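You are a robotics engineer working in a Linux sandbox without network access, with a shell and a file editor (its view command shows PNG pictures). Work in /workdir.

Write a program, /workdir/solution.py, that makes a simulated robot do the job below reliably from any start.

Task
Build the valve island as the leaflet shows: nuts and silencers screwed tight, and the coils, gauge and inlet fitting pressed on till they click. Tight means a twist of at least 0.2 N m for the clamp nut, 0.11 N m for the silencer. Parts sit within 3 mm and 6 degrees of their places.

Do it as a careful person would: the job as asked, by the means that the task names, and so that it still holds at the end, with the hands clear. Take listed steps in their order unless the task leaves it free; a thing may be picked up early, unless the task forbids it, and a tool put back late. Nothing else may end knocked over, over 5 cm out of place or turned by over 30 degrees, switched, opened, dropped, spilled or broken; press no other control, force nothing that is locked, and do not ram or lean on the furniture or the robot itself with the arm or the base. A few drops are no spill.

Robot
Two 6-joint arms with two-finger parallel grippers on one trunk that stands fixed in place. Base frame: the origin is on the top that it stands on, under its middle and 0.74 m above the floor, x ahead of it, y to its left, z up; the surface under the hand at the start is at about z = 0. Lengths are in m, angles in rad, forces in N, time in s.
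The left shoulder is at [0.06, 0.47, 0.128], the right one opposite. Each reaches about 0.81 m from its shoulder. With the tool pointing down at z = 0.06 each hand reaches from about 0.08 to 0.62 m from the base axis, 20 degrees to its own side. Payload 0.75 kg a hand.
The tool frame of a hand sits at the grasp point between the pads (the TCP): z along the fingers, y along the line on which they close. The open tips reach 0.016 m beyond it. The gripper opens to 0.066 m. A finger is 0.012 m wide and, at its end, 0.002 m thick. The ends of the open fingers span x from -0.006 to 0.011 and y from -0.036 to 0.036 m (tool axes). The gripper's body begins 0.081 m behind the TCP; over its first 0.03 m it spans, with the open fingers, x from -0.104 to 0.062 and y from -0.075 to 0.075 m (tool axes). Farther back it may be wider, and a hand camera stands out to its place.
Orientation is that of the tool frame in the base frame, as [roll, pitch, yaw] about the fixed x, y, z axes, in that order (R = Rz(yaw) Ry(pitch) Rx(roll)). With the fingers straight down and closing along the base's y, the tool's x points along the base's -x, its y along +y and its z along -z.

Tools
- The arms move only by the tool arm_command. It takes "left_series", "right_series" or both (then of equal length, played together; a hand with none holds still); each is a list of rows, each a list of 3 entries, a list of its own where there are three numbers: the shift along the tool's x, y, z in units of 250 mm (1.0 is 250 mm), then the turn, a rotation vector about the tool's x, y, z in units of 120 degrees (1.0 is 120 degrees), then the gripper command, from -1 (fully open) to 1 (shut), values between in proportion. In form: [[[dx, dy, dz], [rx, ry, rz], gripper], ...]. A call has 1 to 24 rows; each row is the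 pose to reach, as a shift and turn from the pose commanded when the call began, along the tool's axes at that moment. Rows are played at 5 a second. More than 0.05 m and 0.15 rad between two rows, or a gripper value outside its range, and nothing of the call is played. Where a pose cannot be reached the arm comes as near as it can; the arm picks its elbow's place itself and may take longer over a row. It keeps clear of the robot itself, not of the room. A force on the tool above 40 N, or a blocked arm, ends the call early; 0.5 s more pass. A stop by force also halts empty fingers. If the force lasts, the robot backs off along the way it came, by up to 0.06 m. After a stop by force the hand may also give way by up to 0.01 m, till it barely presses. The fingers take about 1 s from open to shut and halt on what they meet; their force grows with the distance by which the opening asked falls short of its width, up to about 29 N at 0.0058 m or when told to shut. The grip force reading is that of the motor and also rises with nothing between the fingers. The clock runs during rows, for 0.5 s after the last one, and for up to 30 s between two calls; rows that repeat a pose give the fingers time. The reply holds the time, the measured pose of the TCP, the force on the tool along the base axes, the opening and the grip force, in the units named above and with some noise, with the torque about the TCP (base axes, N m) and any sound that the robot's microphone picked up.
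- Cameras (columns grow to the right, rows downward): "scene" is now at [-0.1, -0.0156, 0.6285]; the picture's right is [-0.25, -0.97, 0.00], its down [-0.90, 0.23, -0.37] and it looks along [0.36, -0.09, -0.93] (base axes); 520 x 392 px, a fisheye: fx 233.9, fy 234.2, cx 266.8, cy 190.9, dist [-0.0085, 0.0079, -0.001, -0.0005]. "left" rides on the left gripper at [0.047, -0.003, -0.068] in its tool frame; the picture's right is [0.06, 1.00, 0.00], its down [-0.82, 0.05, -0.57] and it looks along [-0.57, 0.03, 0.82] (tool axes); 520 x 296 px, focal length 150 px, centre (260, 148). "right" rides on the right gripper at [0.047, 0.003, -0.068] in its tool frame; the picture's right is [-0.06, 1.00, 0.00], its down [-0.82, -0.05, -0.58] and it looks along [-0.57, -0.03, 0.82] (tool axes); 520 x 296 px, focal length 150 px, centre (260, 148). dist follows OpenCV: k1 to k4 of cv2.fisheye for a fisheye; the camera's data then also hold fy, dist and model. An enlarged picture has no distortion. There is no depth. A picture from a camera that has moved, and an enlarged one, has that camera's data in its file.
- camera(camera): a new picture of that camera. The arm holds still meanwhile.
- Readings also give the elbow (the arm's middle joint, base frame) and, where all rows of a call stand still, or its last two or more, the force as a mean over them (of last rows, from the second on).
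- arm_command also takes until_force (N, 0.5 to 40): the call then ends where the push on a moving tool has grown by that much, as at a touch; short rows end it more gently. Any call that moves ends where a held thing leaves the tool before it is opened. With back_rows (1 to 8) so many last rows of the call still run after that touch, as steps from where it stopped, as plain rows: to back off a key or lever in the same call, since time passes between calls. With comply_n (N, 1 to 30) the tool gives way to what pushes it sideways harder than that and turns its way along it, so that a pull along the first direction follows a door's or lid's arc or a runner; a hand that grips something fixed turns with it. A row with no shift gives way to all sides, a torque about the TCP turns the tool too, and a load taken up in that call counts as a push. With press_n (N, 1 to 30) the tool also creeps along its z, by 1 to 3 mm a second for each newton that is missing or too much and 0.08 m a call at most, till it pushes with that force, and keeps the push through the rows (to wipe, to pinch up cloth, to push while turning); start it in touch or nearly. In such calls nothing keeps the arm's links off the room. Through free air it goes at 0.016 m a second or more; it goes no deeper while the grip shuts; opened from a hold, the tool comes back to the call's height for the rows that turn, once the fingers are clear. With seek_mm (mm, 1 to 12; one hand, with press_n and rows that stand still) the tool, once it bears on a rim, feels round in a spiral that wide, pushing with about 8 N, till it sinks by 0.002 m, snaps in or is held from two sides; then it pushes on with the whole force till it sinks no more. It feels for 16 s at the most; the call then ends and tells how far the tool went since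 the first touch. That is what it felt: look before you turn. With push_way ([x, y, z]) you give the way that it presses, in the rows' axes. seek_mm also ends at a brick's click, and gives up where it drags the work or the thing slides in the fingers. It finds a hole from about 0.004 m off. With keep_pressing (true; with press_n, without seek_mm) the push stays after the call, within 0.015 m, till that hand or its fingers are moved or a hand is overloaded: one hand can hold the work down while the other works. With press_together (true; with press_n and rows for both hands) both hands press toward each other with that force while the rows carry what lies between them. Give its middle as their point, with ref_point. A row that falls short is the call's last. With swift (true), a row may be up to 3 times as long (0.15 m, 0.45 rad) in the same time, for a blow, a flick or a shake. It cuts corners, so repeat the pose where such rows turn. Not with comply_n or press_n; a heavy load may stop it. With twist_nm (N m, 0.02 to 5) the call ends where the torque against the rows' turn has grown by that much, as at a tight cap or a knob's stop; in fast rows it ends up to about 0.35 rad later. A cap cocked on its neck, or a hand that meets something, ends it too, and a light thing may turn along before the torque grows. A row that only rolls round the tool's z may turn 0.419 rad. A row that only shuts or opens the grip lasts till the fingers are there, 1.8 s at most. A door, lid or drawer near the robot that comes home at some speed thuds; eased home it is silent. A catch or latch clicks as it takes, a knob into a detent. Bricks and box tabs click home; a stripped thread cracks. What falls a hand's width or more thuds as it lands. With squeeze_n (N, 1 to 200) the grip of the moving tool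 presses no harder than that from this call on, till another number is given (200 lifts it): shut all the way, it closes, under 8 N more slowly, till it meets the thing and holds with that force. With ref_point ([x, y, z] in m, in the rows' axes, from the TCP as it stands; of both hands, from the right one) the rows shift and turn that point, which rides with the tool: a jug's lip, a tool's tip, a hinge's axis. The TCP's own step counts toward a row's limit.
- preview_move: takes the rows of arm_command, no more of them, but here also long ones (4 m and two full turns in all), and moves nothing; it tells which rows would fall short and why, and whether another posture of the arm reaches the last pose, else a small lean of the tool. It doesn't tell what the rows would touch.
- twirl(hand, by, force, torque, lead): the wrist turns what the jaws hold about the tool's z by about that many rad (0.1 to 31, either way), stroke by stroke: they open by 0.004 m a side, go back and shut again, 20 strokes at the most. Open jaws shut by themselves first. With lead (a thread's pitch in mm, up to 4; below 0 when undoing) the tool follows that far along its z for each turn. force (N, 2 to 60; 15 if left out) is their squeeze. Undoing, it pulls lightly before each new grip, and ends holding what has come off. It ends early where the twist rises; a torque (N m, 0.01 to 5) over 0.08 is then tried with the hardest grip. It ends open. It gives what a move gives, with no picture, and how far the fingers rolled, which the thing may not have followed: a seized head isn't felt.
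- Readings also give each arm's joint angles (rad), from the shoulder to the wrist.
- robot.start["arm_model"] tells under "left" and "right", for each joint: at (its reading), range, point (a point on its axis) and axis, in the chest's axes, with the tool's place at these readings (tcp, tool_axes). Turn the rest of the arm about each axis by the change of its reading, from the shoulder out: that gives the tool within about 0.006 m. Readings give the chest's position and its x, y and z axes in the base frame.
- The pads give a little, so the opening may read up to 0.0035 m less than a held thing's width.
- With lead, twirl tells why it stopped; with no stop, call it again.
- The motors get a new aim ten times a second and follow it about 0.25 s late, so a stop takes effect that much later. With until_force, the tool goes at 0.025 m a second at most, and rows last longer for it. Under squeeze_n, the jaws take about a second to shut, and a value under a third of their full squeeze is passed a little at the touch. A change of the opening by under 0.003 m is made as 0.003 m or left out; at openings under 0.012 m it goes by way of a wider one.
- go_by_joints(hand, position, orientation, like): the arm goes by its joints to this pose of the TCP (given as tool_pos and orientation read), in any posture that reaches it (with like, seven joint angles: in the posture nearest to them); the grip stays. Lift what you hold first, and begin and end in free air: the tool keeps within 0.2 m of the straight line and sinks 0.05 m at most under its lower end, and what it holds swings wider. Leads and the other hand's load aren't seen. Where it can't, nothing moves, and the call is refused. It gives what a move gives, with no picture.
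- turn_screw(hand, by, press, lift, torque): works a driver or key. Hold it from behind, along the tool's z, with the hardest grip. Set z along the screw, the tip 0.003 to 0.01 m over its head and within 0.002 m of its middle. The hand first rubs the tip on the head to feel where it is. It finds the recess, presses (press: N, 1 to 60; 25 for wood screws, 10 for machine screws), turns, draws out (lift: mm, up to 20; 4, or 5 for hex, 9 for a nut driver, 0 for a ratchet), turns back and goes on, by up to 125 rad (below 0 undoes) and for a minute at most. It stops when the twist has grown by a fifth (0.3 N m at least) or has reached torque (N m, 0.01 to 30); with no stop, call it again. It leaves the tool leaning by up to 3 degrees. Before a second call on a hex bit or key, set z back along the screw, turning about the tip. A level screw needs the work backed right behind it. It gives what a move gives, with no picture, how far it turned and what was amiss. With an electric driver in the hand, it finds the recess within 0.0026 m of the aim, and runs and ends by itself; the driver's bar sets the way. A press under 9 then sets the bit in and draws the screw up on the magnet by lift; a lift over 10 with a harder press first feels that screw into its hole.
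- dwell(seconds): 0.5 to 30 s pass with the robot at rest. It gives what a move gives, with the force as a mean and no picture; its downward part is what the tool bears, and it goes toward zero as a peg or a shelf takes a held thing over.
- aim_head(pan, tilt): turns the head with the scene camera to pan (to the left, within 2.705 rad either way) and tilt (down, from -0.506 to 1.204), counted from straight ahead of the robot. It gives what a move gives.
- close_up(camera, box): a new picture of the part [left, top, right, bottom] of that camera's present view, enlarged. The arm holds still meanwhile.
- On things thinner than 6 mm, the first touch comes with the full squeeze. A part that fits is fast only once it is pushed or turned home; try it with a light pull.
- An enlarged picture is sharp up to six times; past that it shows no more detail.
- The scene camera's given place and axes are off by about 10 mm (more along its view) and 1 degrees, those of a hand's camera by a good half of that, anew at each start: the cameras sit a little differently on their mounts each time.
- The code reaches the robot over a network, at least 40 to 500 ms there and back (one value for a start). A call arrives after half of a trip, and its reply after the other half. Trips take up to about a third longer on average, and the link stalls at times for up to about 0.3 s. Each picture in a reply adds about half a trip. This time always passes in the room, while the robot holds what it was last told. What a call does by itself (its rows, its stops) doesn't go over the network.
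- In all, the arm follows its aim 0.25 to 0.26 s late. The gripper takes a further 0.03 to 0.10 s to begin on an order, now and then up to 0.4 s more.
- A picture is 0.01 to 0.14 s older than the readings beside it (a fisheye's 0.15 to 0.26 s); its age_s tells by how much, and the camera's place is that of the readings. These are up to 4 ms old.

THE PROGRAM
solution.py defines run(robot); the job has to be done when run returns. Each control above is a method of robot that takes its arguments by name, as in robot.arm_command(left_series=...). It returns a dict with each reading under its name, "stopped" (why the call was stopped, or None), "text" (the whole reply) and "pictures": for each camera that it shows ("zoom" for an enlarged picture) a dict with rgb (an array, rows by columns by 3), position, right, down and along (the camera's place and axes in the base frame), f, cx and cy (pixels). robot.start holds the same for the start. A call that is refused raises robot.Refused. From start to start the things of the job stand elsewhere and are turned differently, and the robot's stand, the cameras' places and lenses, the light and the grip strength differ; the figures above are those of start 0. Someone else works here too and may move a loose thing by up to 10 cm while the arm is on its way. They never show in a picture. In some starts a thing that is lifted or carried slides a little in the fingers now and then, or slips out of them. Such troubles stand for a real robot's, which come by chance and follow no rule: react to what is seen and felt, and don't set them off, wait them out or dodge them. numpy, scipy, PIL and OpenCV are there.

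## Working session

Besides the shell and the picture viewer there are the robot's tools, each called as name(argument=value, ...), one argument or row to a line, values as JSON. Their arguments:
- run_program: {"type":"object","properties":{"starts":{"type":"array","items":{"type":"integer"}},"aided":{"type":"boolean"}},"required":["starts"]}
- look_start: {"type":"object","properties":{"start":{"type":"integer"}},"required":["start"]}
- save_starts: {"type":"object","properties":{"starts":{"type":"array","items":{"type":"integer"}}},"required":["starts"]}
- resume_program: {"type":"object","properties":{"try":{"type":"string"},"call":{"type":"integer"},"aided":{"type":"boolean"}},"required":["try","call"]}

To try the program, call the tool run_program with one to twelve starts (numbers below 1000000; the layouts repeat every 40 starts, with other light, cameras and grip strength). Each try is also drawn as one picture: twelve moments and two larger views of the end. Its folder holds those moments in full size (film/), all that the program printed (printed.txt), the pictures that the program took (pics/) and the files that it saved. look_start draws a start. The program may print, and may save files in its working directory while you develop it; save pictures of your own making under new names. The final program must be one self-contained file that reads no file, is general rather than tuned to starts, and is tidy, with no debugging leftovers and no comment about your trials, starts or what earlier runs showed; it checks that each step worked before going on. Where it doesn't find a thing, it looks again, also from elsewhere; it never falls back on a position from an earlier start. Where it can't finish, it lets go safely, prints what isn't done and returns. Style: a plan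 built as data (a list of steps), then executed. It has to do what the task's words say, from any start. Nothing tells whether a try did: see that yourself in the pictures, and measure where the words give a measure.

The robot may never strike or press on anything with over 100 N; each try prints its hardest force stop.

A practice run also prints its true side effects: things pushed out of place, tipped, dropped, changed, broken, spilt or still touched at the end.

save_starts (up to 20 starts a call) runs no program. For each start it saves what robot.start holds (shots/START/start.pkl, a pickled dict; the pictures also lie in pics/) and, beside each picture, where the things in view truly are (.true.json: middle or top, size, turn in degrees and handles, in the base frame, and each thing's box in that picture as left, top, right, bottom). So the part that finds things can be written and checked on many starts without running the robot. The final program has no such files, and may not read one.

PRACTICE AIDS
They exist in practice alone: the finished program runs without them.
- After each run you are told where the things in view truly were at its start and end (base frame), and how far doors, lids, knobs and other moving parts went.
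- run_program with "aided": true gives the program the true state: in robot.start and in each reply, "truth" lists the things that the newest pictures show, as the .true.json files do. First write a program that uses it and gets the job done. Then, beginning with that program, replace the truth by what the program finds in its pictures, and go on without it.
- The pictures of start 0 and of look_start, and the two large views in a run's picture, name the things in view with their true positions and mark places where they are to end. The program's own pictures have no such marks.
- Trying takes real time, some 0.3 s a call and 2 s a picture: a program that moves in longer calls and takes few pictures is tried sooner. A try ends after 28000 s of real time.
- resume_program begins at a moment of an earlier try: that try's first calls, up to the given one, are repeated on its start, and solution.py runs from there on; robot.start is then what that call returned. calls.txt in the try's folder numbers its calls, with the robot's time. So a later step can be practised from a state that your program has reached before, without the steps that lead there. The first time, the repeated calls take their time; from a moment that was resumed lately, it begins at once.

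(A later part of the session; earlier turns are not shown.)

run_program(
  starts=[104,105,106,107,108,109,110,111,112,113,114,115],
)

```text
start 104: the program ran to its end; ended at 2052 s after 1772 calls; force stops 2, the hardest at 47 N; side effects: none; picture: runs/041_start104/film.png
truly, at the start (base frame, m): clamp bar middle [0.452, 0.038, 0.005], turned -91.0 degrees; seal plate middle [0.28, 0.337, 0.017], turned -90.0 degrees; blue valve middle [0.501, 0.316, 0.028], turned -94.0 degrees; seal plate middle [0.28, 0.289, 0.017], turned -90.0 degrees; red valve middle [0.536, 0.193, 0.028], turned 140.0 degrees; seal plate middle [0.28, 0.241, 0.017], turned -90.0 degrees; blue valve middle [0.1, -0.025, 0.028], turned -131.0 degrees; seal plate middle [0.28, 0.193, 0.017], turned -90.0 degrees; silver valve middle [0.413, 0.371, 0.028], turned -169.0 degrees; solenoid coil middle [0.306, -0.521, 0.013], turned -123.0 degrees; solenoid coil middle [0.237, -0.182, 0.013], turned 109.0 degrees; solenoid coil middle [0.16, -0.131, 0.013], turned 30.0 degrees; solenoid coil middle [0.408, -0.281, 0.013], turned 173.0 degrees; clamp nut middle [0.252, -0.103, 0.008], turned -163.0 degrees; clamp nut middle [0.401, 0.074, 0.008], turned -169.0 degrees; silencer middle [0.378, -0.181, 0.009], turned -14.0 degrees
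truly, at the end (base frame, m): clamp bar middle [0.286, -0.05, 0.075], turned -90.0 degrees; seal plate middle [0.3, 0.01, 0.035], turned -90.0 degrees; blue valve middle [0.3, 0.01, 0.065], turned -90.0 degrees; red valve middle [0.3, -0.03, 0.065], turned -90.0 degrees; blue valve middle [0.3, -0.07, 0.065], turned -90.0 degrees; seal plate middle [0.3, -0.109, 0.035], turned 90.0 degrees; silver valve middle [0.3, -0.11, 0.065], turned -90.0 degrees; solenoid coil middle [0.315, -0.11, 0.083], turned -1.0 degrees; solenoid coil middle [0.315, -0.03, 0.083], turned 180.0 degrees; solenoid coil middle [0.315, 0.01, 0.083], turned 90.0 degrees; solenoid coil middle [0.315, -0.07, 0.083], turned -90.0 degrees; clamp nut middle [0.286, -0.142, 0.087], turned 36.0 degrees; clamp nut middle [0.286, 0.042, 0.087], turned -79.0 degrees; silencer middle [0.318, 0.088, 0.048], turned 65.0 degrees; silencer middle [0.318, -0.188, 0.048], turned -56.0 degrees; inlet fitting middle [0.281, -0.188, 0.037], turned -149.0 degrees
silencer: the right arm was stopped: stopped in row 7 (right hand): the held thing left the tool; the commanded pose is now the measured one
the silencer is not where it was
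inlet fitting: the inlet fitting did not click
inlet fitting: the inlet fitting is not where it was
the valve island is built

start 105: the program ran to its end; ended at 1590 s after 1700 calls; force stops 0; side effects: none; picture: runs/041_start105/film.png
truly, at the start (base frame, m): clamp bar middle [0.175, -0.017, 0.005], turned 86.0 degrees; seal plate middle [0.28, 0.287, 0.017], turned -90.0 degrees; blue valve middle [0.539, 0.232, 0.028], turned -42.0 degrees; seal plate middle [0.28, 0.239, 0.017], turned -90.0 degrees; red valve middle [0.365, -0.116, 0.028], turned 143.0 degrees; seal plate middle [0.28, 0.191, 0.017], turned -90.0 degrees; blue valve middle [0.312, 0.394, 0.028], turned -70.0 degrees; seal plate middle [0.28, 0.143, 0.017], turned -90.0 degrees; silver valve middle [0.443, 0.254, 0.028], turned -145.0 degrees; solenoid coil middle [0.444, -0.181, 0.013], turned -89.0 degrees; solenoid coil middle [0.472, -0.095, 0.013], turned 2.0 degrees; solenoid coil middle [0.552, -0.472, 0.013], turned -56.0 degrees; solenoid coil middle [0.396, -0.313, 0.013], turned -123.0 degrees; clamp nut middle [0.39, 0.004, 0.008], turned -23.0 degrees; clamp nut middle [0.417, 0.107, 0.008], turned -9.0 degrees; silencer middle [0.449, -0.417, 0.009], turned 10.0 degrees
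truly, at the end (base frame, m): clamp bar middle [0.286, -0.101, 0.075], turned 90.0 degrees; blue valve middle [0.3, -0.12, 0.065], turned -90.0 degrees; red valve middle [0.3, -0.08, 0.065], turned -90.0 degrees; seal plate middle [0.3, -0.12, 0.035], turned 90.0 degrees; blue valve middle [0.3, -0.04, 0.065], turned -90.0 degrees; seal plate middle [0.3, -0.16, 0.035], turned 90.0 degrees; silver valve middle [0.3, -0.16, 0.065], turned -90.0 degrees; solenoid coil middle [0.315, -0.08, 0.083], turned -91.0 degrees; solenoid coil middle [0.315, -0.04, 0.083], turned -1.0 degrees; solenoid coil middle [0.315, -0.16, 0.083], turned 0.0 degrees; solenoid coil middle [0.315, -0.12, 0.083], turned -91.0 degrees; clamp nut middle [0.286, -0.192, 0.087], turned -78.0 degrees; clamp nut middle [0.286, -0.008, 0.087], turned 100.0 degrees; silencer middle [0.318, -0.238, 0.048], turned -115.0 degrees; silencer middle [0.318, 0.038, 0.048], turned 167.0 degrees; inlet fitting middle [0.281, -0.238, 0.037], turned -31.0 degrees
the valve island is built

start 106: the program ran to its end; ended at 1799 s after 1218 calls; force stops 0; side effects: none; picture: runs/041_start106/film.png
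truly, at the start (base frame, m): clamp bar middle [0.367, -0.119, 0.005], turned -99.0 degrees; seal plate middle [0.28, 0.287, 0.017], turned -90.0 degrees; blue valve middle [0.449, -0.019, 0.028], turned -159.0 degrees; seal plate middle [0.28, 0.239, 0.017], turned -90.0 degrees; red valve middle [0.416, 0.07, 0.028], turned 157.0 degrees; seal plate middle [0.28, 0.191, 0.017], turned -90.0 degrees; blue valve middle [0.184, -0.092, 0.028], turned 71.0 degrees; seal plate middle [0.28, 0.143, 0.017], turned -90.0 degrees; silver valve middle [0.432, 0.151, 0.028], turned 153.0 degrees; solenoid coil middle [0.483, -0.098, 0.013], turned -158.0 degrees; solenoid coil middle [0.327, -0.556, 0.013], turned -58.0 degrees; solenoid coil middle [0.372, -0.389, 0.013], turned 2.0 degrees; solenoid coil middle [0.462, -0.368, 0.013], turned -31.0 degrees; clamp nut middle [0.499, -0.288, 0.008], turned 24.0 degrees; clamp nut middle [0.322, -0.291, 0.008], turned -22.0 degrees; silencer middle [0.346, -0.409, 0.009], turned 15.0 degrees
truly, at the end (base frame, m): clamp bar middle [0.286, -0.1, 0.075], turned 90.0 degrees; seal plate middle [0.3, -0.04, 0.035], turned -90.0 degrees; blue valve middle [0.3, -0.04, 0.065], turned -91.0 degrees; seal plate middle [0.3, -0.08, 0.035], turned 90.0 degrees; red valve middle [0.3, -0.08, 0.065], turned -90.0 degrees; blue valve middle [0.3, -0.12, 0.065], turned -90.0 degrees; seal plate middle [0.3, -0.16, 0.035], turned 90.0 degrees; silver valve middle [0.3, -0.16, 0.065], turned -90.0 degrees; solenoid coil middle [0.315, -0.04, 0.083], turned -90.0 degrees; solenoid coil middle [0.315, -0.16, 0.083], turned 0.0 degrees; solenoid coil middle [0.315, -0.12, 0.083], turned 89.0 degrees; solenoid coil middle [0.315, -0.08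, 0.083], turned 0.0 degrees; clamp nut middle [0.286, -0.008, 0.087], turned 133.0 degrees; clamp nut middle [0.286, -0.192, 0.087], turned -113.0 degrees; silencer middle [0.318, -0.238, 0.048], turned -175.0 degrees; silencer middle [0.318, 0.038, 0.048], turned 45.0 degrees
clamp bar: the fingers did not get down beside the clamp bar
the valve island is built

start 107: the program ran to its end; ended at 1842 s after 1525 calls; force stops 0; side effects: none; picture: runs/041_start107/film.png
truly, at the start (base frame, m): clamp bar middle [0.49, -0.203, 0.005], turned -108.0 degrees; seal plate middle [0.28, 0.287, 0.017], turned -90.0 degrees; blue valve middle [0.122, 0.114, 0.028], turned 43.0 degrees; seal plate middle [0.28, 0.239, 0.017], turned -90.0 degrees; red valve middle [0.384, -0.22, 0.028], turned 154.0 degrees; seal plate middle [0.28, 0.191, 0.017], turned -90.0 degrees; blue valve middle [0.363, 0.261, 0.028], turned 91.0 degrees; seal plate middle [0.28, 0.143, 0.017], turned -90.0 degrees; silver valve middle [0.408, 0.338, 0.028], turned -149.0 degrees; solenoid coil middle [0.433, -0.355, 0.013], turned 7.0 degrees; solenoid coil middle [0.174, -0.522, 0.013], turned -163.0 degrees; solenoid coil middle [0.233, -0.041, 0.013], turned 71.0 degrees; solenoid coil middle [0.414, -0.45, 0.013], turned -116.0 degrees; clamp nut middle [0.561, 0.106, 0.008], turned -135.0 degrees; clamp nut middle [0.182, -0.055, 0.008], turned 79.0 degrees; silencer middle [0.423, -0.056, 0.009], turned -85.0 degrees
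truly, at the end (base frame, m): clamp bar middle [0.287, -0.099, 0.075], turned -90.0 degrees; blue valve middle [0.3, -0.12, 0.065], turned -90.0 degrees; red valve middle [0.3, -0.08, 0.065], turned -90.0 degrees; seal plate middle [0.3, -0.12, 0.035], turned 90.0 degrees; blue valve middle [0.3, -0.04, 0.065], turned -90.0 degrees; seal plate middle [0.3, -0.16, 0.035], turned 90.0 degrees; silver valve middle [0.3, -0.16, 0.065], turned -90.0 degrees; solenoid coil middle [0.315, -0.08, 0.083], turned 90.0 degrees; solenoid coil middle [0.315, -0.16, 0.083], turned -90.0 degrees; solenoid coil middle [0.315, -0.04, 0.083], turned 0.0 degrees; solenoid coil middle [0.315, -0.12, 0.083], turned 1.0 degrees; clamp nut middle [0.286, -0.008, 0.087], turned -133.0 degrees; clamp nut middle [0.286, -0.192, 0.087], turned 58.0 degrees; silencer middle [0.318, 0.038, 0.048], turned 66.0 degrees; silencer middle [0.318, -0.238, 0.048], turned -160.0 degrees; inlet fitting middle [0.281, -0.238, 0.037], turned -30.0 degrees
coil: no hand could take the coil where it lay
the valve island is built

start 108: the program ran to its end; ended at 2070 s after 1673 calls; force stops 0; side effects: none; picture: runs/041_start108/film.png
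truly, at the start (base frame, m): clamp bar middle [0.438, 0.007, 0.005], turned -18.0 degrees; seal plate middle [0.28, 0.387, 0.017], turned -90.0 degrees; blue valve middle [0.508, 0.294, 0.028], turned -7.0 degrees; seal plate middle [0.28, 0.339, 0.017], turned -90.0 degrees; red valve middle [0.367, 0.215, 0.028], turned -169.0 degrees; seal plate middle [0.28, 0.291, 0.017], turned -90.0 degrees; blue valve middle [0.388, 0.346, 0.028], turned -13.0 degrees; seal plate middle [0.28, 0.243, 0.017], turned -90.0 degrees; silver valve middle [0.41, 0.446, 0.028], turned -119.0 degrees; solenoid coil middle [0.226, -0.429, 0.013], turned 38.0 degrees; solenoid coil middle [0.228, -0.122, 0.013], turned -23.0 degrees; solenoid coil middle [0.463, -0.389, 0.013], turned 81.0 degrees; solenoid coil middle [0.517, -0.212, 0.013], turned 176.0 degrees; clamp nut middle [0.361, -0.08, 0.008], turned -160.0 degrees; clamp nut middle [0.457, -0.121, 0.008], turned -159.0 degrees; silencer middle [0.459, -0.186, 0.009], turned 91.0 degrees
truly, at the end (base frame, m): clamp bar middle [0.287, -0.001, 0.075], turned -90.0 degrees; seal plate middle [0.3, 0.06, 0.035], turned -90.0 degrees; blue valve middle [0.3, -0.02, 0.065], turned -91.0 degrees; red valve middle [0.3, 0.02, 0.065], turned -90.0 degrees; blue valve middle [0.3, 0.06, 0.065], turned -90.0 degrees; seal plate middle [0.3, -0.06, 0.035], turned 90.0 degrees; silver valve middle [0.3, -0.06, 0.065], turned -90.0 degrees; solenoid coil middle [0.315, -0.06, 0.083], turned 90.0 degrees; solenoid coil middle [0.315, 0.06, 0.083], turned 0.0 degrees; solenoid coil middle [0.315, -0.02, 0.083], turned 179.0 degrees; solenoid coil middle [0.315, 0.02, 0.083], turned 90.0 degrees; clamp nut middle [0.286, 0.092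, 0.087], turned -119.0 degrees; clamp nut middle [0.286, -0.092, 0.087], turned 173.0 degrees; silencer middle [0.318, 0.138, 0.048], turned -69.0 degrees; silencer middle [0.318, -0.138, 0.048], turned -160.0 degrees; inlet fitting middle [0.281, -0.138, 0.037], turned 150.0 degrees
silencer: the silencer has jammed
the valve island is built

start 109: the program ran to its end; ended at 815 s after 836 calls; force stops 0; side effects: none; picture: runs/041_start109/film.png
truly, at the start (base frame, m): clamp bar middle [0.372, 0.004, 0.005], turned -113.0 degrees; seal plate middle [0.23, 0.337, 0.017], turned -90.0 degrees; blue valve middle [0.317, 0.158, 0.028], turned 19.0 degrees; seal plate middle [0.23, 0.289, 0.017], turned -90.0 degrees; red valve middle [0.32, 0.311, 0.028], turned 57.0 degrees; seal plate middle [0.23, 0.241, 0.017], turned -90.0 degrees; blue valve middle [0.101, 0.057, 0.028], turned -149.0 degrees; seal plate middle [0.23, 0.193, 0.017], turned -90.0 degrees; silver valve middle [0.315, 0.407, 0.028], turned -123.0 degrees; solenoid coil middle [0.147, -0.089, 0.013], turned 158.0 degrees; solenoid coil middle [0.374, -0.415, 0.013], turned 178.0 degrees; solenoid coil middle [0.289, -0.311, 0.013], turned 5.0 degrees; solenoid coil middle [0.202, -0.553, 0.013], turned -32.0 degrees; clamp nut middle [0.384, -0.165, 0.008], turned -10.0 degrees; clamp nut middle [0.199, 0.012, 0.008], turned -155.0 degrees; silencer middle [0.442, -0.279, 0.009], turned -2.0 degrees
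truly, at the end (base frame, m): clamp bar middle [0.372, 0.004, 0.005], turned -113.0 degrees; seal plate middle [0.25, 0.01, 0.035], turned -90.0 degrees; blue valve middle [0.317, 0.158, 0.028], turned 19.0 degrees; seal plate middle [0.26, -0.019, 0.043], turned -84.0 degrees; red valve middle [0.32, 0.311, 0.028], turned 57.0 degrees; seal plate middle [0.702, 0.31, 0.003], turned -89.0 degrees; blue valve middle [0.101, 0.057, 0.028], turned -149.0 degrees; seal plate middle [0.23, 0.193, 0.017], turned -90.0 degrees; silver valve middle [0.315, 0.407, 0.028], turned -123.0 degrees; solenoid coil middle [0.147, -0.089, 0.013], turned 158.0 degrees; solenoid coil middle [0.374, -0.415, 0.013], turned 178.0 degrees; solenoid coil middle [0.289, -0.311, 0.013], turned 5.0 degrees; solenoid coil middle [0.202, -0.553, 0.013], turned -32.0 degrees; clamp nut middle [0.384, -0.165, 0.008], turned -10.0 degrees; clamp nut middle [0.199, 0.012, 0.008], turned -155.0 degrees; silencer middle [0.268, 0.088, 0.048], turned 64.0 degrees
seal plate: the left arm was stopped: stopped in row 19 (left hand): the held thing left the tool; the commanded pose is now the measured one
seal plate: no hand could take the seal plate where it lay
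seal plate: no hand could take the seal plate where it lay
seal plate: no hand could take the seal plate where it lay
seal plate: no hand could take the seal plate where it lay
seal plate: no hand could take the seal plate where it lay
seal plate: no hand could take the seal plate where it lay
seal plate: no hand could take the seal plate where it lay
seal plate: no hand could take the seal plate where it lay
seal plate: no hand could take the seal plate where it lay
seal plate: no hand could take the seal plate where it lay
seal plate: no hand could take the seal plate where it lay
seal plate: no hand could take the seal plate where it lay
seal plate: no hand could take the seal plate where it lay
not done: seal plate, seal plate, seal plate, blue valve, red valve, blue valve, silver valve, clamp bar, clamp nut, clamp nut, clamp nut, coil, coil, coil, coil, gauge, inlet fitting

start 110: the program ran to its end; ended at 931 s after 491 calls; force stops 1, the hardest at 46 N; side effects: none; picture: runs/041_start110/film.png
truly, at the start (base frame, m): clamp bar middle [0.227, 0.045, 0.005], turned 90.0 degrees; seal plate middle [0.28, 0.287, 0.017], turned -90.0 degrees; blue valve middle [0.398, 0.343, 0.028], turned 107.0 degrees; seal plate middle [0.28, 0.239, 0.017], turned -90.0 degrees; red valve middle [0.466, 0.256, 0.028], turned -43.0 degrees; seal plate middle [0.28, 0.191, 0.017], turned -90.0 degrees; blue valve middle [0.477, 0.096, 0.028], turned 66.0 degrees; seal plate middle [0.28, 0.143, 0.017], turned -90.0 degrees; silver valve middle [0.438, 0.15, 0.028], turned 87.0 degrees; solenoid coil middle [0.245, -0.105, 0.013], turned 45.0 degrees; solenoid coil middle [0.423, -0.136, 0.013], turned -105.0 degrees; solenoid coil middle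 [0.409, -0.219, 0.013], turned -178.0 degrees; solenoid coil middle [0.487, -0.418, 0.013], turned -9.0 degrees; clamp nut middle [0.394, 0.218, 0.008], turned 57.0 degrees; clamp nut middle [0.43, 0.028, 0.008], turned -179.0 degrees; silencer middle [0.365, -0.162, 0.009], turned 87.0 degrees
truly, at the end (base frame, m): clamp bar middle [0.227, 0.045, 0.005], turned 90.0 degrees; seal plate middle [0.28, 0.287, 0.017], turned -90.0 degrees; blue valve middle [0.398, 0.343, 0.028], turned 107.0 degrees; seal plate middle [0.28, 0.239, 0.017], turned -90.0 degrees; red valve middle [0.466, 0.256, 0.028], turned -43.0 degrees; seal plate middle [0.28, 0.191, 0.017], turned -90.0 degrees; blue valve middle [0.477, 0.096, 0.028], turned 66.0 degrees; seal plate middle [0.28, 0.143, 0.017], turned -90.0 degrees; silver valve middle [0.438, 0.15, 0.028], turned 87.0 degrees; solenoid coil middle [0.245, -0.105, 0.013], turned 45.0 degrees; solenoid coil middle [0.423, -0.136, 0.013], turned -105.0 degrees; solenoid coil middle [0.409, -0.219, 0.013], turned -178.0 degrees; solenoid coil middle [0.487, -0.418, 0.013], turned -9.0 degrees; clamp nut middle [0.394, 0.218, 0.008], turned 57.0 degrees; clamp nut middle [0.43, 0.028, 0.008], turned -179.0 degrees; silencer middle [0.365, -0.162, 0.009], turned 87.0 degrees
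silencer: the silencer does not go in
silencer: the silencer is not where it was
silencer: the right arm was stopped: stopped in row 6 (right hand): the force on the tool passed its limit at 46 N (the readings are from after the stop); the commanded pose is now the measured one
silencer: the thread of the silencer has not caught
silencer: the thread of the silencer has not caught
silencer: the thread of the silencer has not caught
silencer: the thread of the silencer has not caught
silencer: the silencer does not go in
not done: silencer, silencer, seal plate, seal plate, seal plate, seal plate, blue valve, red valve, blue valve, silver valve, clamp bar, clamp nut, clamp nut, clamp nut, coil, coil, coil, coil, gauge, inlet fitting

start 111: the program ran to its end; ended at 2005 s after 1774 calls; force stops 0; side effects: none; picture: runs/041_start111/film.png
truly, at the start (base frame, m): clamp bar middle [0.312, 0.15, 0.005], turned 92.0 degrees; seal plate middle [0.23, 0.437, 0.017], turned -90.0 degrees; blue valve middle [0.29, 0.482, 0.028], turned -171.0 degrees; seal plate middle [0.23, 0.389, 0.017], turned -90.0 degrees; red valve middle [0.133, 0.088, 0.028], turned 47.0 degrees; seal plate middle [0.23, 0.341, 0.017], turned -90.0 degrees; blue valve middle [0.198, 0.146, 0.028], turned 177.0 degrees; seal plate middle [0.23, 0.293, 0.017], turned -90.0 degrees; silver valve middle [0.191, 0.234, 0.028], turned 175.0 degrees; solenoid coil middle [0.465, -0.183, 0.013], turned 34.0 degrees; solenoid coil middle [0.307, -0.024, 0.013], turned 105.0 degrees; solenoid coil middle [0.114, -0.066, 0.013], turned 30.0 degrees; solenoid coil middle [0.313, -0.071, 0.013], turned 89.0 degrees; clamp nut middle [0.379, 0.313, 0.008], turned -93.0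 degrees; clamp nut middle [0.457, -0.013, 0.008], turned -54.0 degrees; silencer middle [0.395, -0.376, 0.009], turned -142.0 degrees
truly, at the end (base frame, m): clamp bar middle [0.236, 0.049, 0.075], turned 90.0 degrees; seal plate middle [0.25, 0.11, 0.035], turned -90.0 degrees; blue valve middle [0.25, 0.11, 0.065], turned -91.0 degrees; red valve middle [0.25, 0.07, 0.065], turned -90.0 degrees; blue valve middle [0.25, 0.03, 0.065], turned -90.0 degrees; seal plate middle [0.25, -0.01, 0.035], turned -90.0 degrees; silver valve middle [0.25, -0.01, 0.065], turned -89.0 degrees; solenoid coil middle [0.265, -0.01, 0.083], turned 89.0 degrees; solenoid coil middle [0.265, 0.11, 0.083], turned -1.0 degrees; solenoid coil middle [0.265, 0.07, 0.083], turned 1.0 degrees; solenoid coil middle [0.265, 0.03, 0.083], turned -1.0 degrees; clamp nut middle [0.236, 0.142, 0.087], turned -17.0 degrees; clamp nut middle [0.236, -0.042, 0.087], turned -101.0 degrees; silencer middle [0.268, 0.188, 0.048], turned 122.0 degrees; silencer middle [0.268, -0.088, 0.048], turned -152.0 degrees; inlet fitting middle [0.231, -0.088, 0.037], turned -28.0 degrees
clamp bar: no hand could take the clamp bar where it lay
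the valve island is built

start 112: the program ran to its end; ended at 2424 s after 2921 calls; force stops 1, the hardest at 40 N; side effects: none; picture: runs/041_start112/film.png
truly, at the start (base frame, m): clamp bar middle [0.186, -0.082, 0.005], turned -75.0 degrees; seal plate middle [0.28, 0.237, 0.017], turned -90.0 degrees; blue valve middle [0.203, 0.081, 0.028], turned 72.0 degrees; seal plate middle [0.28, 0.189, 0.017], turned -90.0 degrees; red valve middle [0.441, 0.249, 0.028], turned 21.0 degrees; seal plate middle [0.28, 0.141, 0.017], turned -90.0 degrees; blue valve middle [0.447, 0.028, 0.028], turned 122.0 degrees; seal plate middle [0.28, 0.093, 0.017], turned -90.0 degrees; silver valve middle [0.126, 0.152, 0.028], turned -39.0 degrees; solenoid coil middle [0.379, -0.382, 0.013], turned -97.0 degrees; solenoid coil middle [0.184, -0.578, 0.013], turned -116.0 degrees; solenoid coil middle [0.211, -0.517, 0.013], turned 148.0 degrees; solenoid coil middle [0.52, -0.476, 0.013], turned -138.0 degrees; clamp nut middle [0.434, -0.495, 0.008], turned 46.0 degrees; silencer middle [0.173, -0.164, 0.009], turned 169.0 degrees; silencer middle [0.337, -0.593, 0.009], turned 133.0 degrees
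truly, at the end (base frame, m): clamp bar middle [0.286, -0.151, 0.075], turned -90.0 degrees; seal plate middle [0.3, -0.089, 0.035], turned -90.0 degrees; blue valve middle [0.3, -0.09, 0.065], turned -90.0 degrees; red valve middle [0.3, -0.13, 0.065], turned -90.0 degrees; seal plate middle [0.3, -0.169, 0.035], turned 90.0 degrees; blue valve middle [0.3, -0.17, 0.065], turned -90.0 degrees; seal plate middle [0.301, -0.21, 0.035], turned 90.0 degrees; silver valve middle [0.3, -0.21, 0.065], turned -91.0 degrees; solenoid coil middle [0.315, -0.09, 0.083], turned -1.0 degrees; solenoid coil middle [0.315, -0.21, 0.083], turned -89.0 degrees; solenoid coil middle [0.315, -0.17, 0.083], turned -91.0 degrees; solenoid coil middle [0.315, -0.13, 0.083], turned 90.0 degrees; clamp nut middle [0.286, -0.058, 0.087], turned 56.0 degrees; clamp nut middle [0.286, -0.242, 0.087], turned 66.0 degrees; silencer middle [0.318, -0.012, 0.048], turned -39.0 degrees; silencer middle [0.318, -0.288, 0.048], turned -175.0 degrees
silencer: the silencer is not where it was
inlet fitting: no hand could take the inlet fitting where it lay
inlet fitting: the inlet fitting is not where it was
inlet fitting: no hand could take the inlet fitting where it lay
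inlet fitting: the inlet fitting is not where it was
inlet fitting: no hand could take the inlet fitting where it lay
inlet fitting: the inlet fitting is not where it was
inlet fitting: no hand could take the inlet fitting where it lay
inlet fitting: no hand could take the inlet fitting where it lay
inlet fitting: no hand could take the inlet fitting where it lay
the valve island is built

start 113: the program ran to its end; ended at 1872 s after 1263 calls; force stops 0; side effects: none; picture: runs/041_start113/film.png
truly, at the start (base frame, m): clamp bar middle [0.313, 0.059, 0.005], turned -95.0 degrees; seal plate middle [0.23, 0.387, 0.017], turned -90.0 degrees; blue valve middle [0.389, 0.017, 0.028], turned 115.0 degrees; seal plate middle [0.23, 0.341, 0.017], turned -92.0 degrees; red valve middle [0.13, 0.043, 0.028], turned -90.0 degrees; seal plate middle [0.23, 0.291, 0.017], turned -90.0 degrees; blue valve middle [0.398, 0.347, 0.028], turned 175.0 degrees; seal plate middle [0.23, 0.243, 0.017], turned -90.0 degrees; silver valve middle [0.469, 0.166, 0.028], turned -20.0 degrees; solenoid coil middle [0.384, -0.227, 0.013], turned -147.0 degrees; solenoid coil middle [0.312, -0.115, 0.013], turned -128.0 degrees; solenoid coil middle [0.169, -0.351, 0.013], turned -123.0 degrees; solenoid coil middle [0.338, -0.299, 0.013], turned 71.0 degrees; clamp nut middle [0.199, 0.118, 0.008], turned 67.0 degrees; clamp nut middle [0.392, -0.071, 0.008], turned -131.0 degrees; silencer middle [0.3, -0.478, 0.009], turned 112.0 degrees
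truly, at the end (base frame, m): clamp bar middle [0.237, -0.001, 0.075], turned -90.0 degrees; seal plate middle [0.25, 0.06, 0.035], turned -91.0 degrees; blue valve middle [0.25, -0.02, 0.065], turned -90.0 degrees; red valve middle [0.25, 0.02, 0.065], turned -90.0 degrees; blue valve middle [0.25, 0.06, 0.065], turned -90.0 degrees; seal plate middle [0.25, -0.06, 0.035], turned -90.0 degrees; silver valve middle [0.25, -0.06, 0.065], turned -90.0 degrees; solenoid coil middle [0.265, 0.02, 0.083], turned -90.0 degrees; solenoid coil middle [0.265, 0.059, 0.083], turned -1.0 degrees; solenoid coil middle [0.265, -0.06, 0.083], turned -90.0 degrees; solenoid coil middle [0.265, -0.02, 0.083], turned 89.0 degrees; clamp nut middle [0.236, 0.092, 0.087], turned 125.0 degrees; clamp nut middle [0.236, -0.092, 0.087], turned 163.0 degrees; silencer middle [0.268, -0.138, 0.048], turned -116.0 degrees; silencer middle [0.268, 0.138, 0.048], turned -69.0 degrees; inlet fitting middle [0.231, -0.138, 0.037], turned 91.0 degrees
silencer: the silencer is not where it was
clamp bar: no hand could take the clamp bar where it lay
inlet fitting: the inlet fitting does not sit at its place
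the valve island is built

start 114: the program ran to its end; ended at 2011 s after 1394 calls; force stops 0; side effects: none; picture: runs/041_start114/film.png
truly, at the start (base frame, m): clamp bar middle [0.329, 0.014, 0.005], turned -72.0 degrees; seal plate middle [0.23, 0.487, 0.017], turned -90.0 degrees; blue valve middle [0.336, 0.456, 0.028], turned 155.0 degrees; seal plate middle [0.23, 0.439, 0.017], turned -90.0 degrees; red valve middle [0.184, 0.271, 0.028], turned 159.0 degrees; seal plate middle [0.23, 0.391, 0.017], turned -90.0 degrees; blue valve middle [0.258, 0.573, 0.028], turned 84.0 degrees; seal plate middle [0.23, 0.343, 0.017], turned -90.0 degrees; silver valve middle [0.154, 0.343, 0.028], turned 114.0 degrees; solenoid coil middle [0.346, 0.279, 0.013], turned -78.0 degrees; solenoid coil middle [0.142, 0.085, 0.013], turned 39.0 degrees; solenoid coil middle [0.463, -0.072, 0.013], turned -11.0 degrees; solenoid coil middle [0.073, -0.055, 0.013], turned -105.0 degrees; clamp nut middle [0.387, 0.16, 0.008], turned -83.0 degrees; clamp nut middle [0.193, 0.087, 0.008], turned 150.0 degrees; silencer middle [0.396, -0.326, 0.009], turned -171.0 degrees
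truly, at the end (base frame, m): clamp bar middle [0.237, 0.099, 0.075], turned -90.0 degrees; seal plate middle [0.25, 0.16, 0.035], turned -90.0 degrees; blue valve middle [0.25, 0.08, 0.065], turned -91.0 degrees; red valve middle [0.25, 0.12, 0.065], turned -90.0 degrees; blue valve middle [0.25, 0.16, 0.065], turned -90.0 degrees; seal plate middle [0.25, 0.04, 0.035], turned -91.0 degrees; silver valve middle [0.25, 0.04, 0.065], turned -91.0 degrees; solenoid coil middle [0.265, 0.16, 0.083], turned -179.0 degrees; solenoid coil middle [0.265, 0.12, 0.083], turned 0.0 degrees; solenoid coil middle [0.265, 0.04, 0.083], turned 0.0 degrees; solenoid coil middle [0.265, 0.08, 0.083], turned 180.0 degrees; clamp nut middle [0.236, 0.192, 0.087], turned 59.0 degrees; clamp nut middle [0.236, 0.008, 0.087], turned 42.0 degrees; silencer middle [0.268, -0.038, 0.048], turned -121.0 degrees; silencer middle [0.268, 0.238, 0.048], turned 153.0 degrees; inlet fitting middle [0.231, -0.038, 0.037], turned -26.0 degrees
seal plate: the left arm was stopped: stopped in row 12 (left hand): the held thing left the tool; the commanded pose is now the measured one
the seal plate is not where it was
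red valve: the left arm was stopped: stopped in row 6 (left hand): the held thing left the tool; the commanded pose is now the measured one
the red valve is not where it was
clamp bar: the clamp bar is not where it was
the valve island is built

start 115: the program ran to its end; ended at 1878 s after 1626 calls; force stops 0; side effects: none; picture: runs/041_start115/film.png
truly, at the start (base frame, m): clamp bar middle [0.38, 0.091, 0.005], turned 174.0 degrees; seal plate middle [0.23, 0.287, 0.017], turned -90.0 degrees; blue valve middle [0.392, 0.031, 0.028], turned -80.0 degrees; seal plate middle [0.23, 0.239, 0.017], turned -90.0 degrees; red valve middle [0.336, 0.224, 0.028], turned -30.0 degrees; seal plate middle [0.23, 0.191, 0.017], turned -90.0 degrees; blue valve middle [0.071, 0.346, 0.028], turned -108.0 degrees; seal plate middle [0.23, 0.143, 0.017], turned -90.0 degrees; silver valve middle [0.043, 0.199, 0.028], turned -12.0 degrees; solenoid coil middle [0.4, -0.141, 0.013], turned 153.0 degrees; solenoid coil middle [0.413, -0.223, 0.013], turned 7.0 degrees; solenoid coil middle [0.305, -0.215, 0.013], turned 160.0 degrees; solenoid coil middle [0.184, -0.196, 0.013], turned 94.0 degrees; clamp nut middle [0.155, 0.028, 0.008], turned -15.0 degrees; clamp nut middle [0.117, -0.151, 0.008], turned -71.0 degrees; silencer middle [0.344, -0.089, 0.009], turned -46.0 degrees
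truly, at the end (base frame, m): clamp bar middle [0.237, -0.1, 0.075], turned 90.0 degrees; seal plate middle [0.25, -0.04, 0.035], turned -90.0 degrees; blue valve middle [0.25, -0.04, 0.065], turned -91.0 degrees; red valve middle [0.25, -0.08, 0.065], turned -90.0 degrees; blue valve middle [0.25, -0.12, 0.065], turned -90.0 degrees; seal plate middle [0.25, -0.16, 0.035], turned -90.0 degrees; silver valve middle [0.25, -0.16, 0.065], turned -90.0 degrees; solenoid coil middle [0.265, -0.04, 0.083], turned 180.0 degrees; solenoid coil middle [0.265, -0.16, 0.083], turned 89.0 degrees; solenoid coil middle [0.265, -0.121, 0.083], turned 180.0 degrees; solenoid coil middle [0.265, -0.08, 0.083], turned -179.0 degrees; clamp nut middle [0.236, -0.008, 0.087], turned 111.0 degrees; clamp nut middle [0.236, -0.192, 0.087], turned -129.0 degrees; silencer middle [0.268, 0.038, 0.048], turned -68.0 degrees; silencer middle [0.268, -0.238, 0.048], turned -130.0 degrees; inlet fitting middle [0.231, -0.238, 0.037], turned -30.0 degrees
blue valve: no hand can bring the blue valve to its place
blue valve: no hand could take the blue valve where it lay
gauge: the fingers did not close on the gauge
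gauge: the gauge is not where it was
the valve island is built
```

View /workdir/runs/041_start109/film.png

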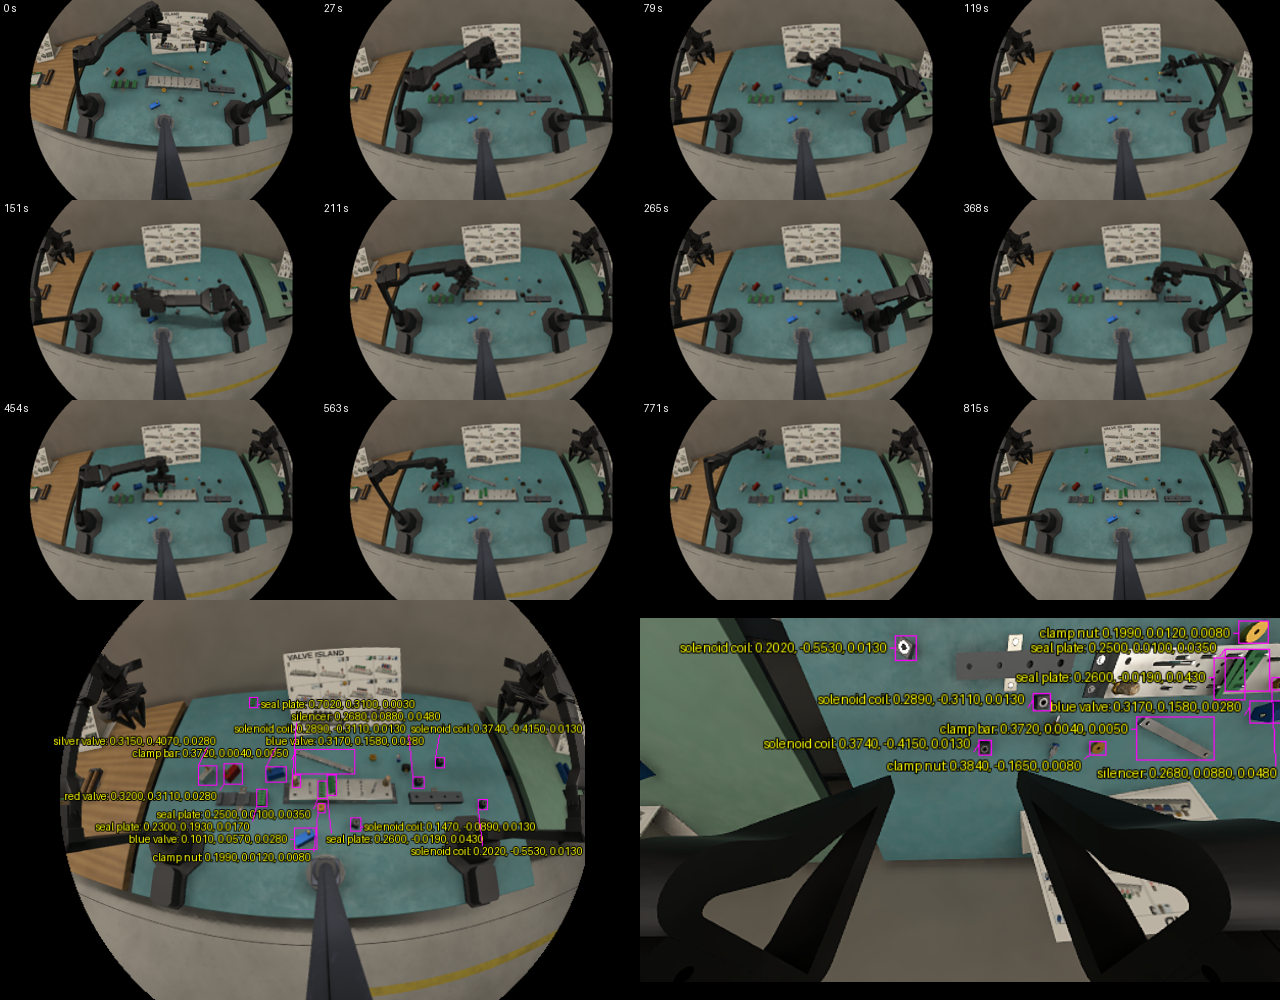

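```bash
cd /workdir && ls runs/041_start109 runs/041_start109/film; ls runs/041_start109/pics | wc -l; head -c 1200 runs/041_start109/calls.txt; echo; tail -5 runs/041_start110/calls.txt
```

```text
runs/041_start109:
calls.txt
film
film.png
pics
printed.txt
solution.py

runs/041_start109/film:
00_0s.png
01_27s.png
02_79s.png
03_119s.png
04_151s.png
05_211s.png
06_265s.png
07_368s.png
08_454s.png
09_563s.png
10_771s.png
11_815s.png
146
1 3.4 s arm_command
2 6.2 s arm_command
3 7.3 s aim_head
4 7.4 s camera
5 7.5 s close_up
6 7.6 s close_up
7 7.7 s close_up
8 7.8 s close_up
9 8.0 s close_up
10 8.1 s close_up
11 8.2 s close_up
12 8.3 s close_up
13 16.4 s arm_command
14 16.5 s camera
15 21.1 s arm_command
16 21.2 s camera
17 27.1 s arm_command
18 27.2 s camera
19 32.0 s arm_command
20 32.1 s camera
21 38.3 s arm_command
22 38.4 s camera
23 44.0 s arm_command
24 44.1 s camera
25 51.0 s arm_command
26 53.0 s arm_command
27 57.5 s arm_command
28 57.6 s camera
29 62.3 s arm_command
30 62.3 s camera
31 68.3 s arm_command
32 68.4 s camera
33 73.2 s arm_command
34 73.3 s camera
35 79.5 s arm_command
36 79.6 s camera
37 85.2 s arm_command
38 85.2 s camera
39 90.6 s arm_command
40 112.2 s arm_command
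41 113.3 s arm_command
42 113.4 s close_up
43 113.6 s camera
44 116.8 s arm_command
45 118.8 s arm_command
46 120.0 s arm_command
47 125.3 s arm_command
48 127.3 s arm_command
49 128.9 s arm_command
50 130.4 s arm_command
51 130.5 s close_up
52 130.9 s camera
53 133.0 s arm_command
54 134.7 s arm_command
55 136.3 s arm_command
56 137.9 s arm_command
57 139.2 s arm_command
58 139.3 s close_up
59 139.6 s camera
60 141.9 s arm_comm
487 921.4 s arm_command
488 922.7 s arm_command
489 925.1 s arm_command
490 927.6 s arm_command
491 930.6 s arm_command
```

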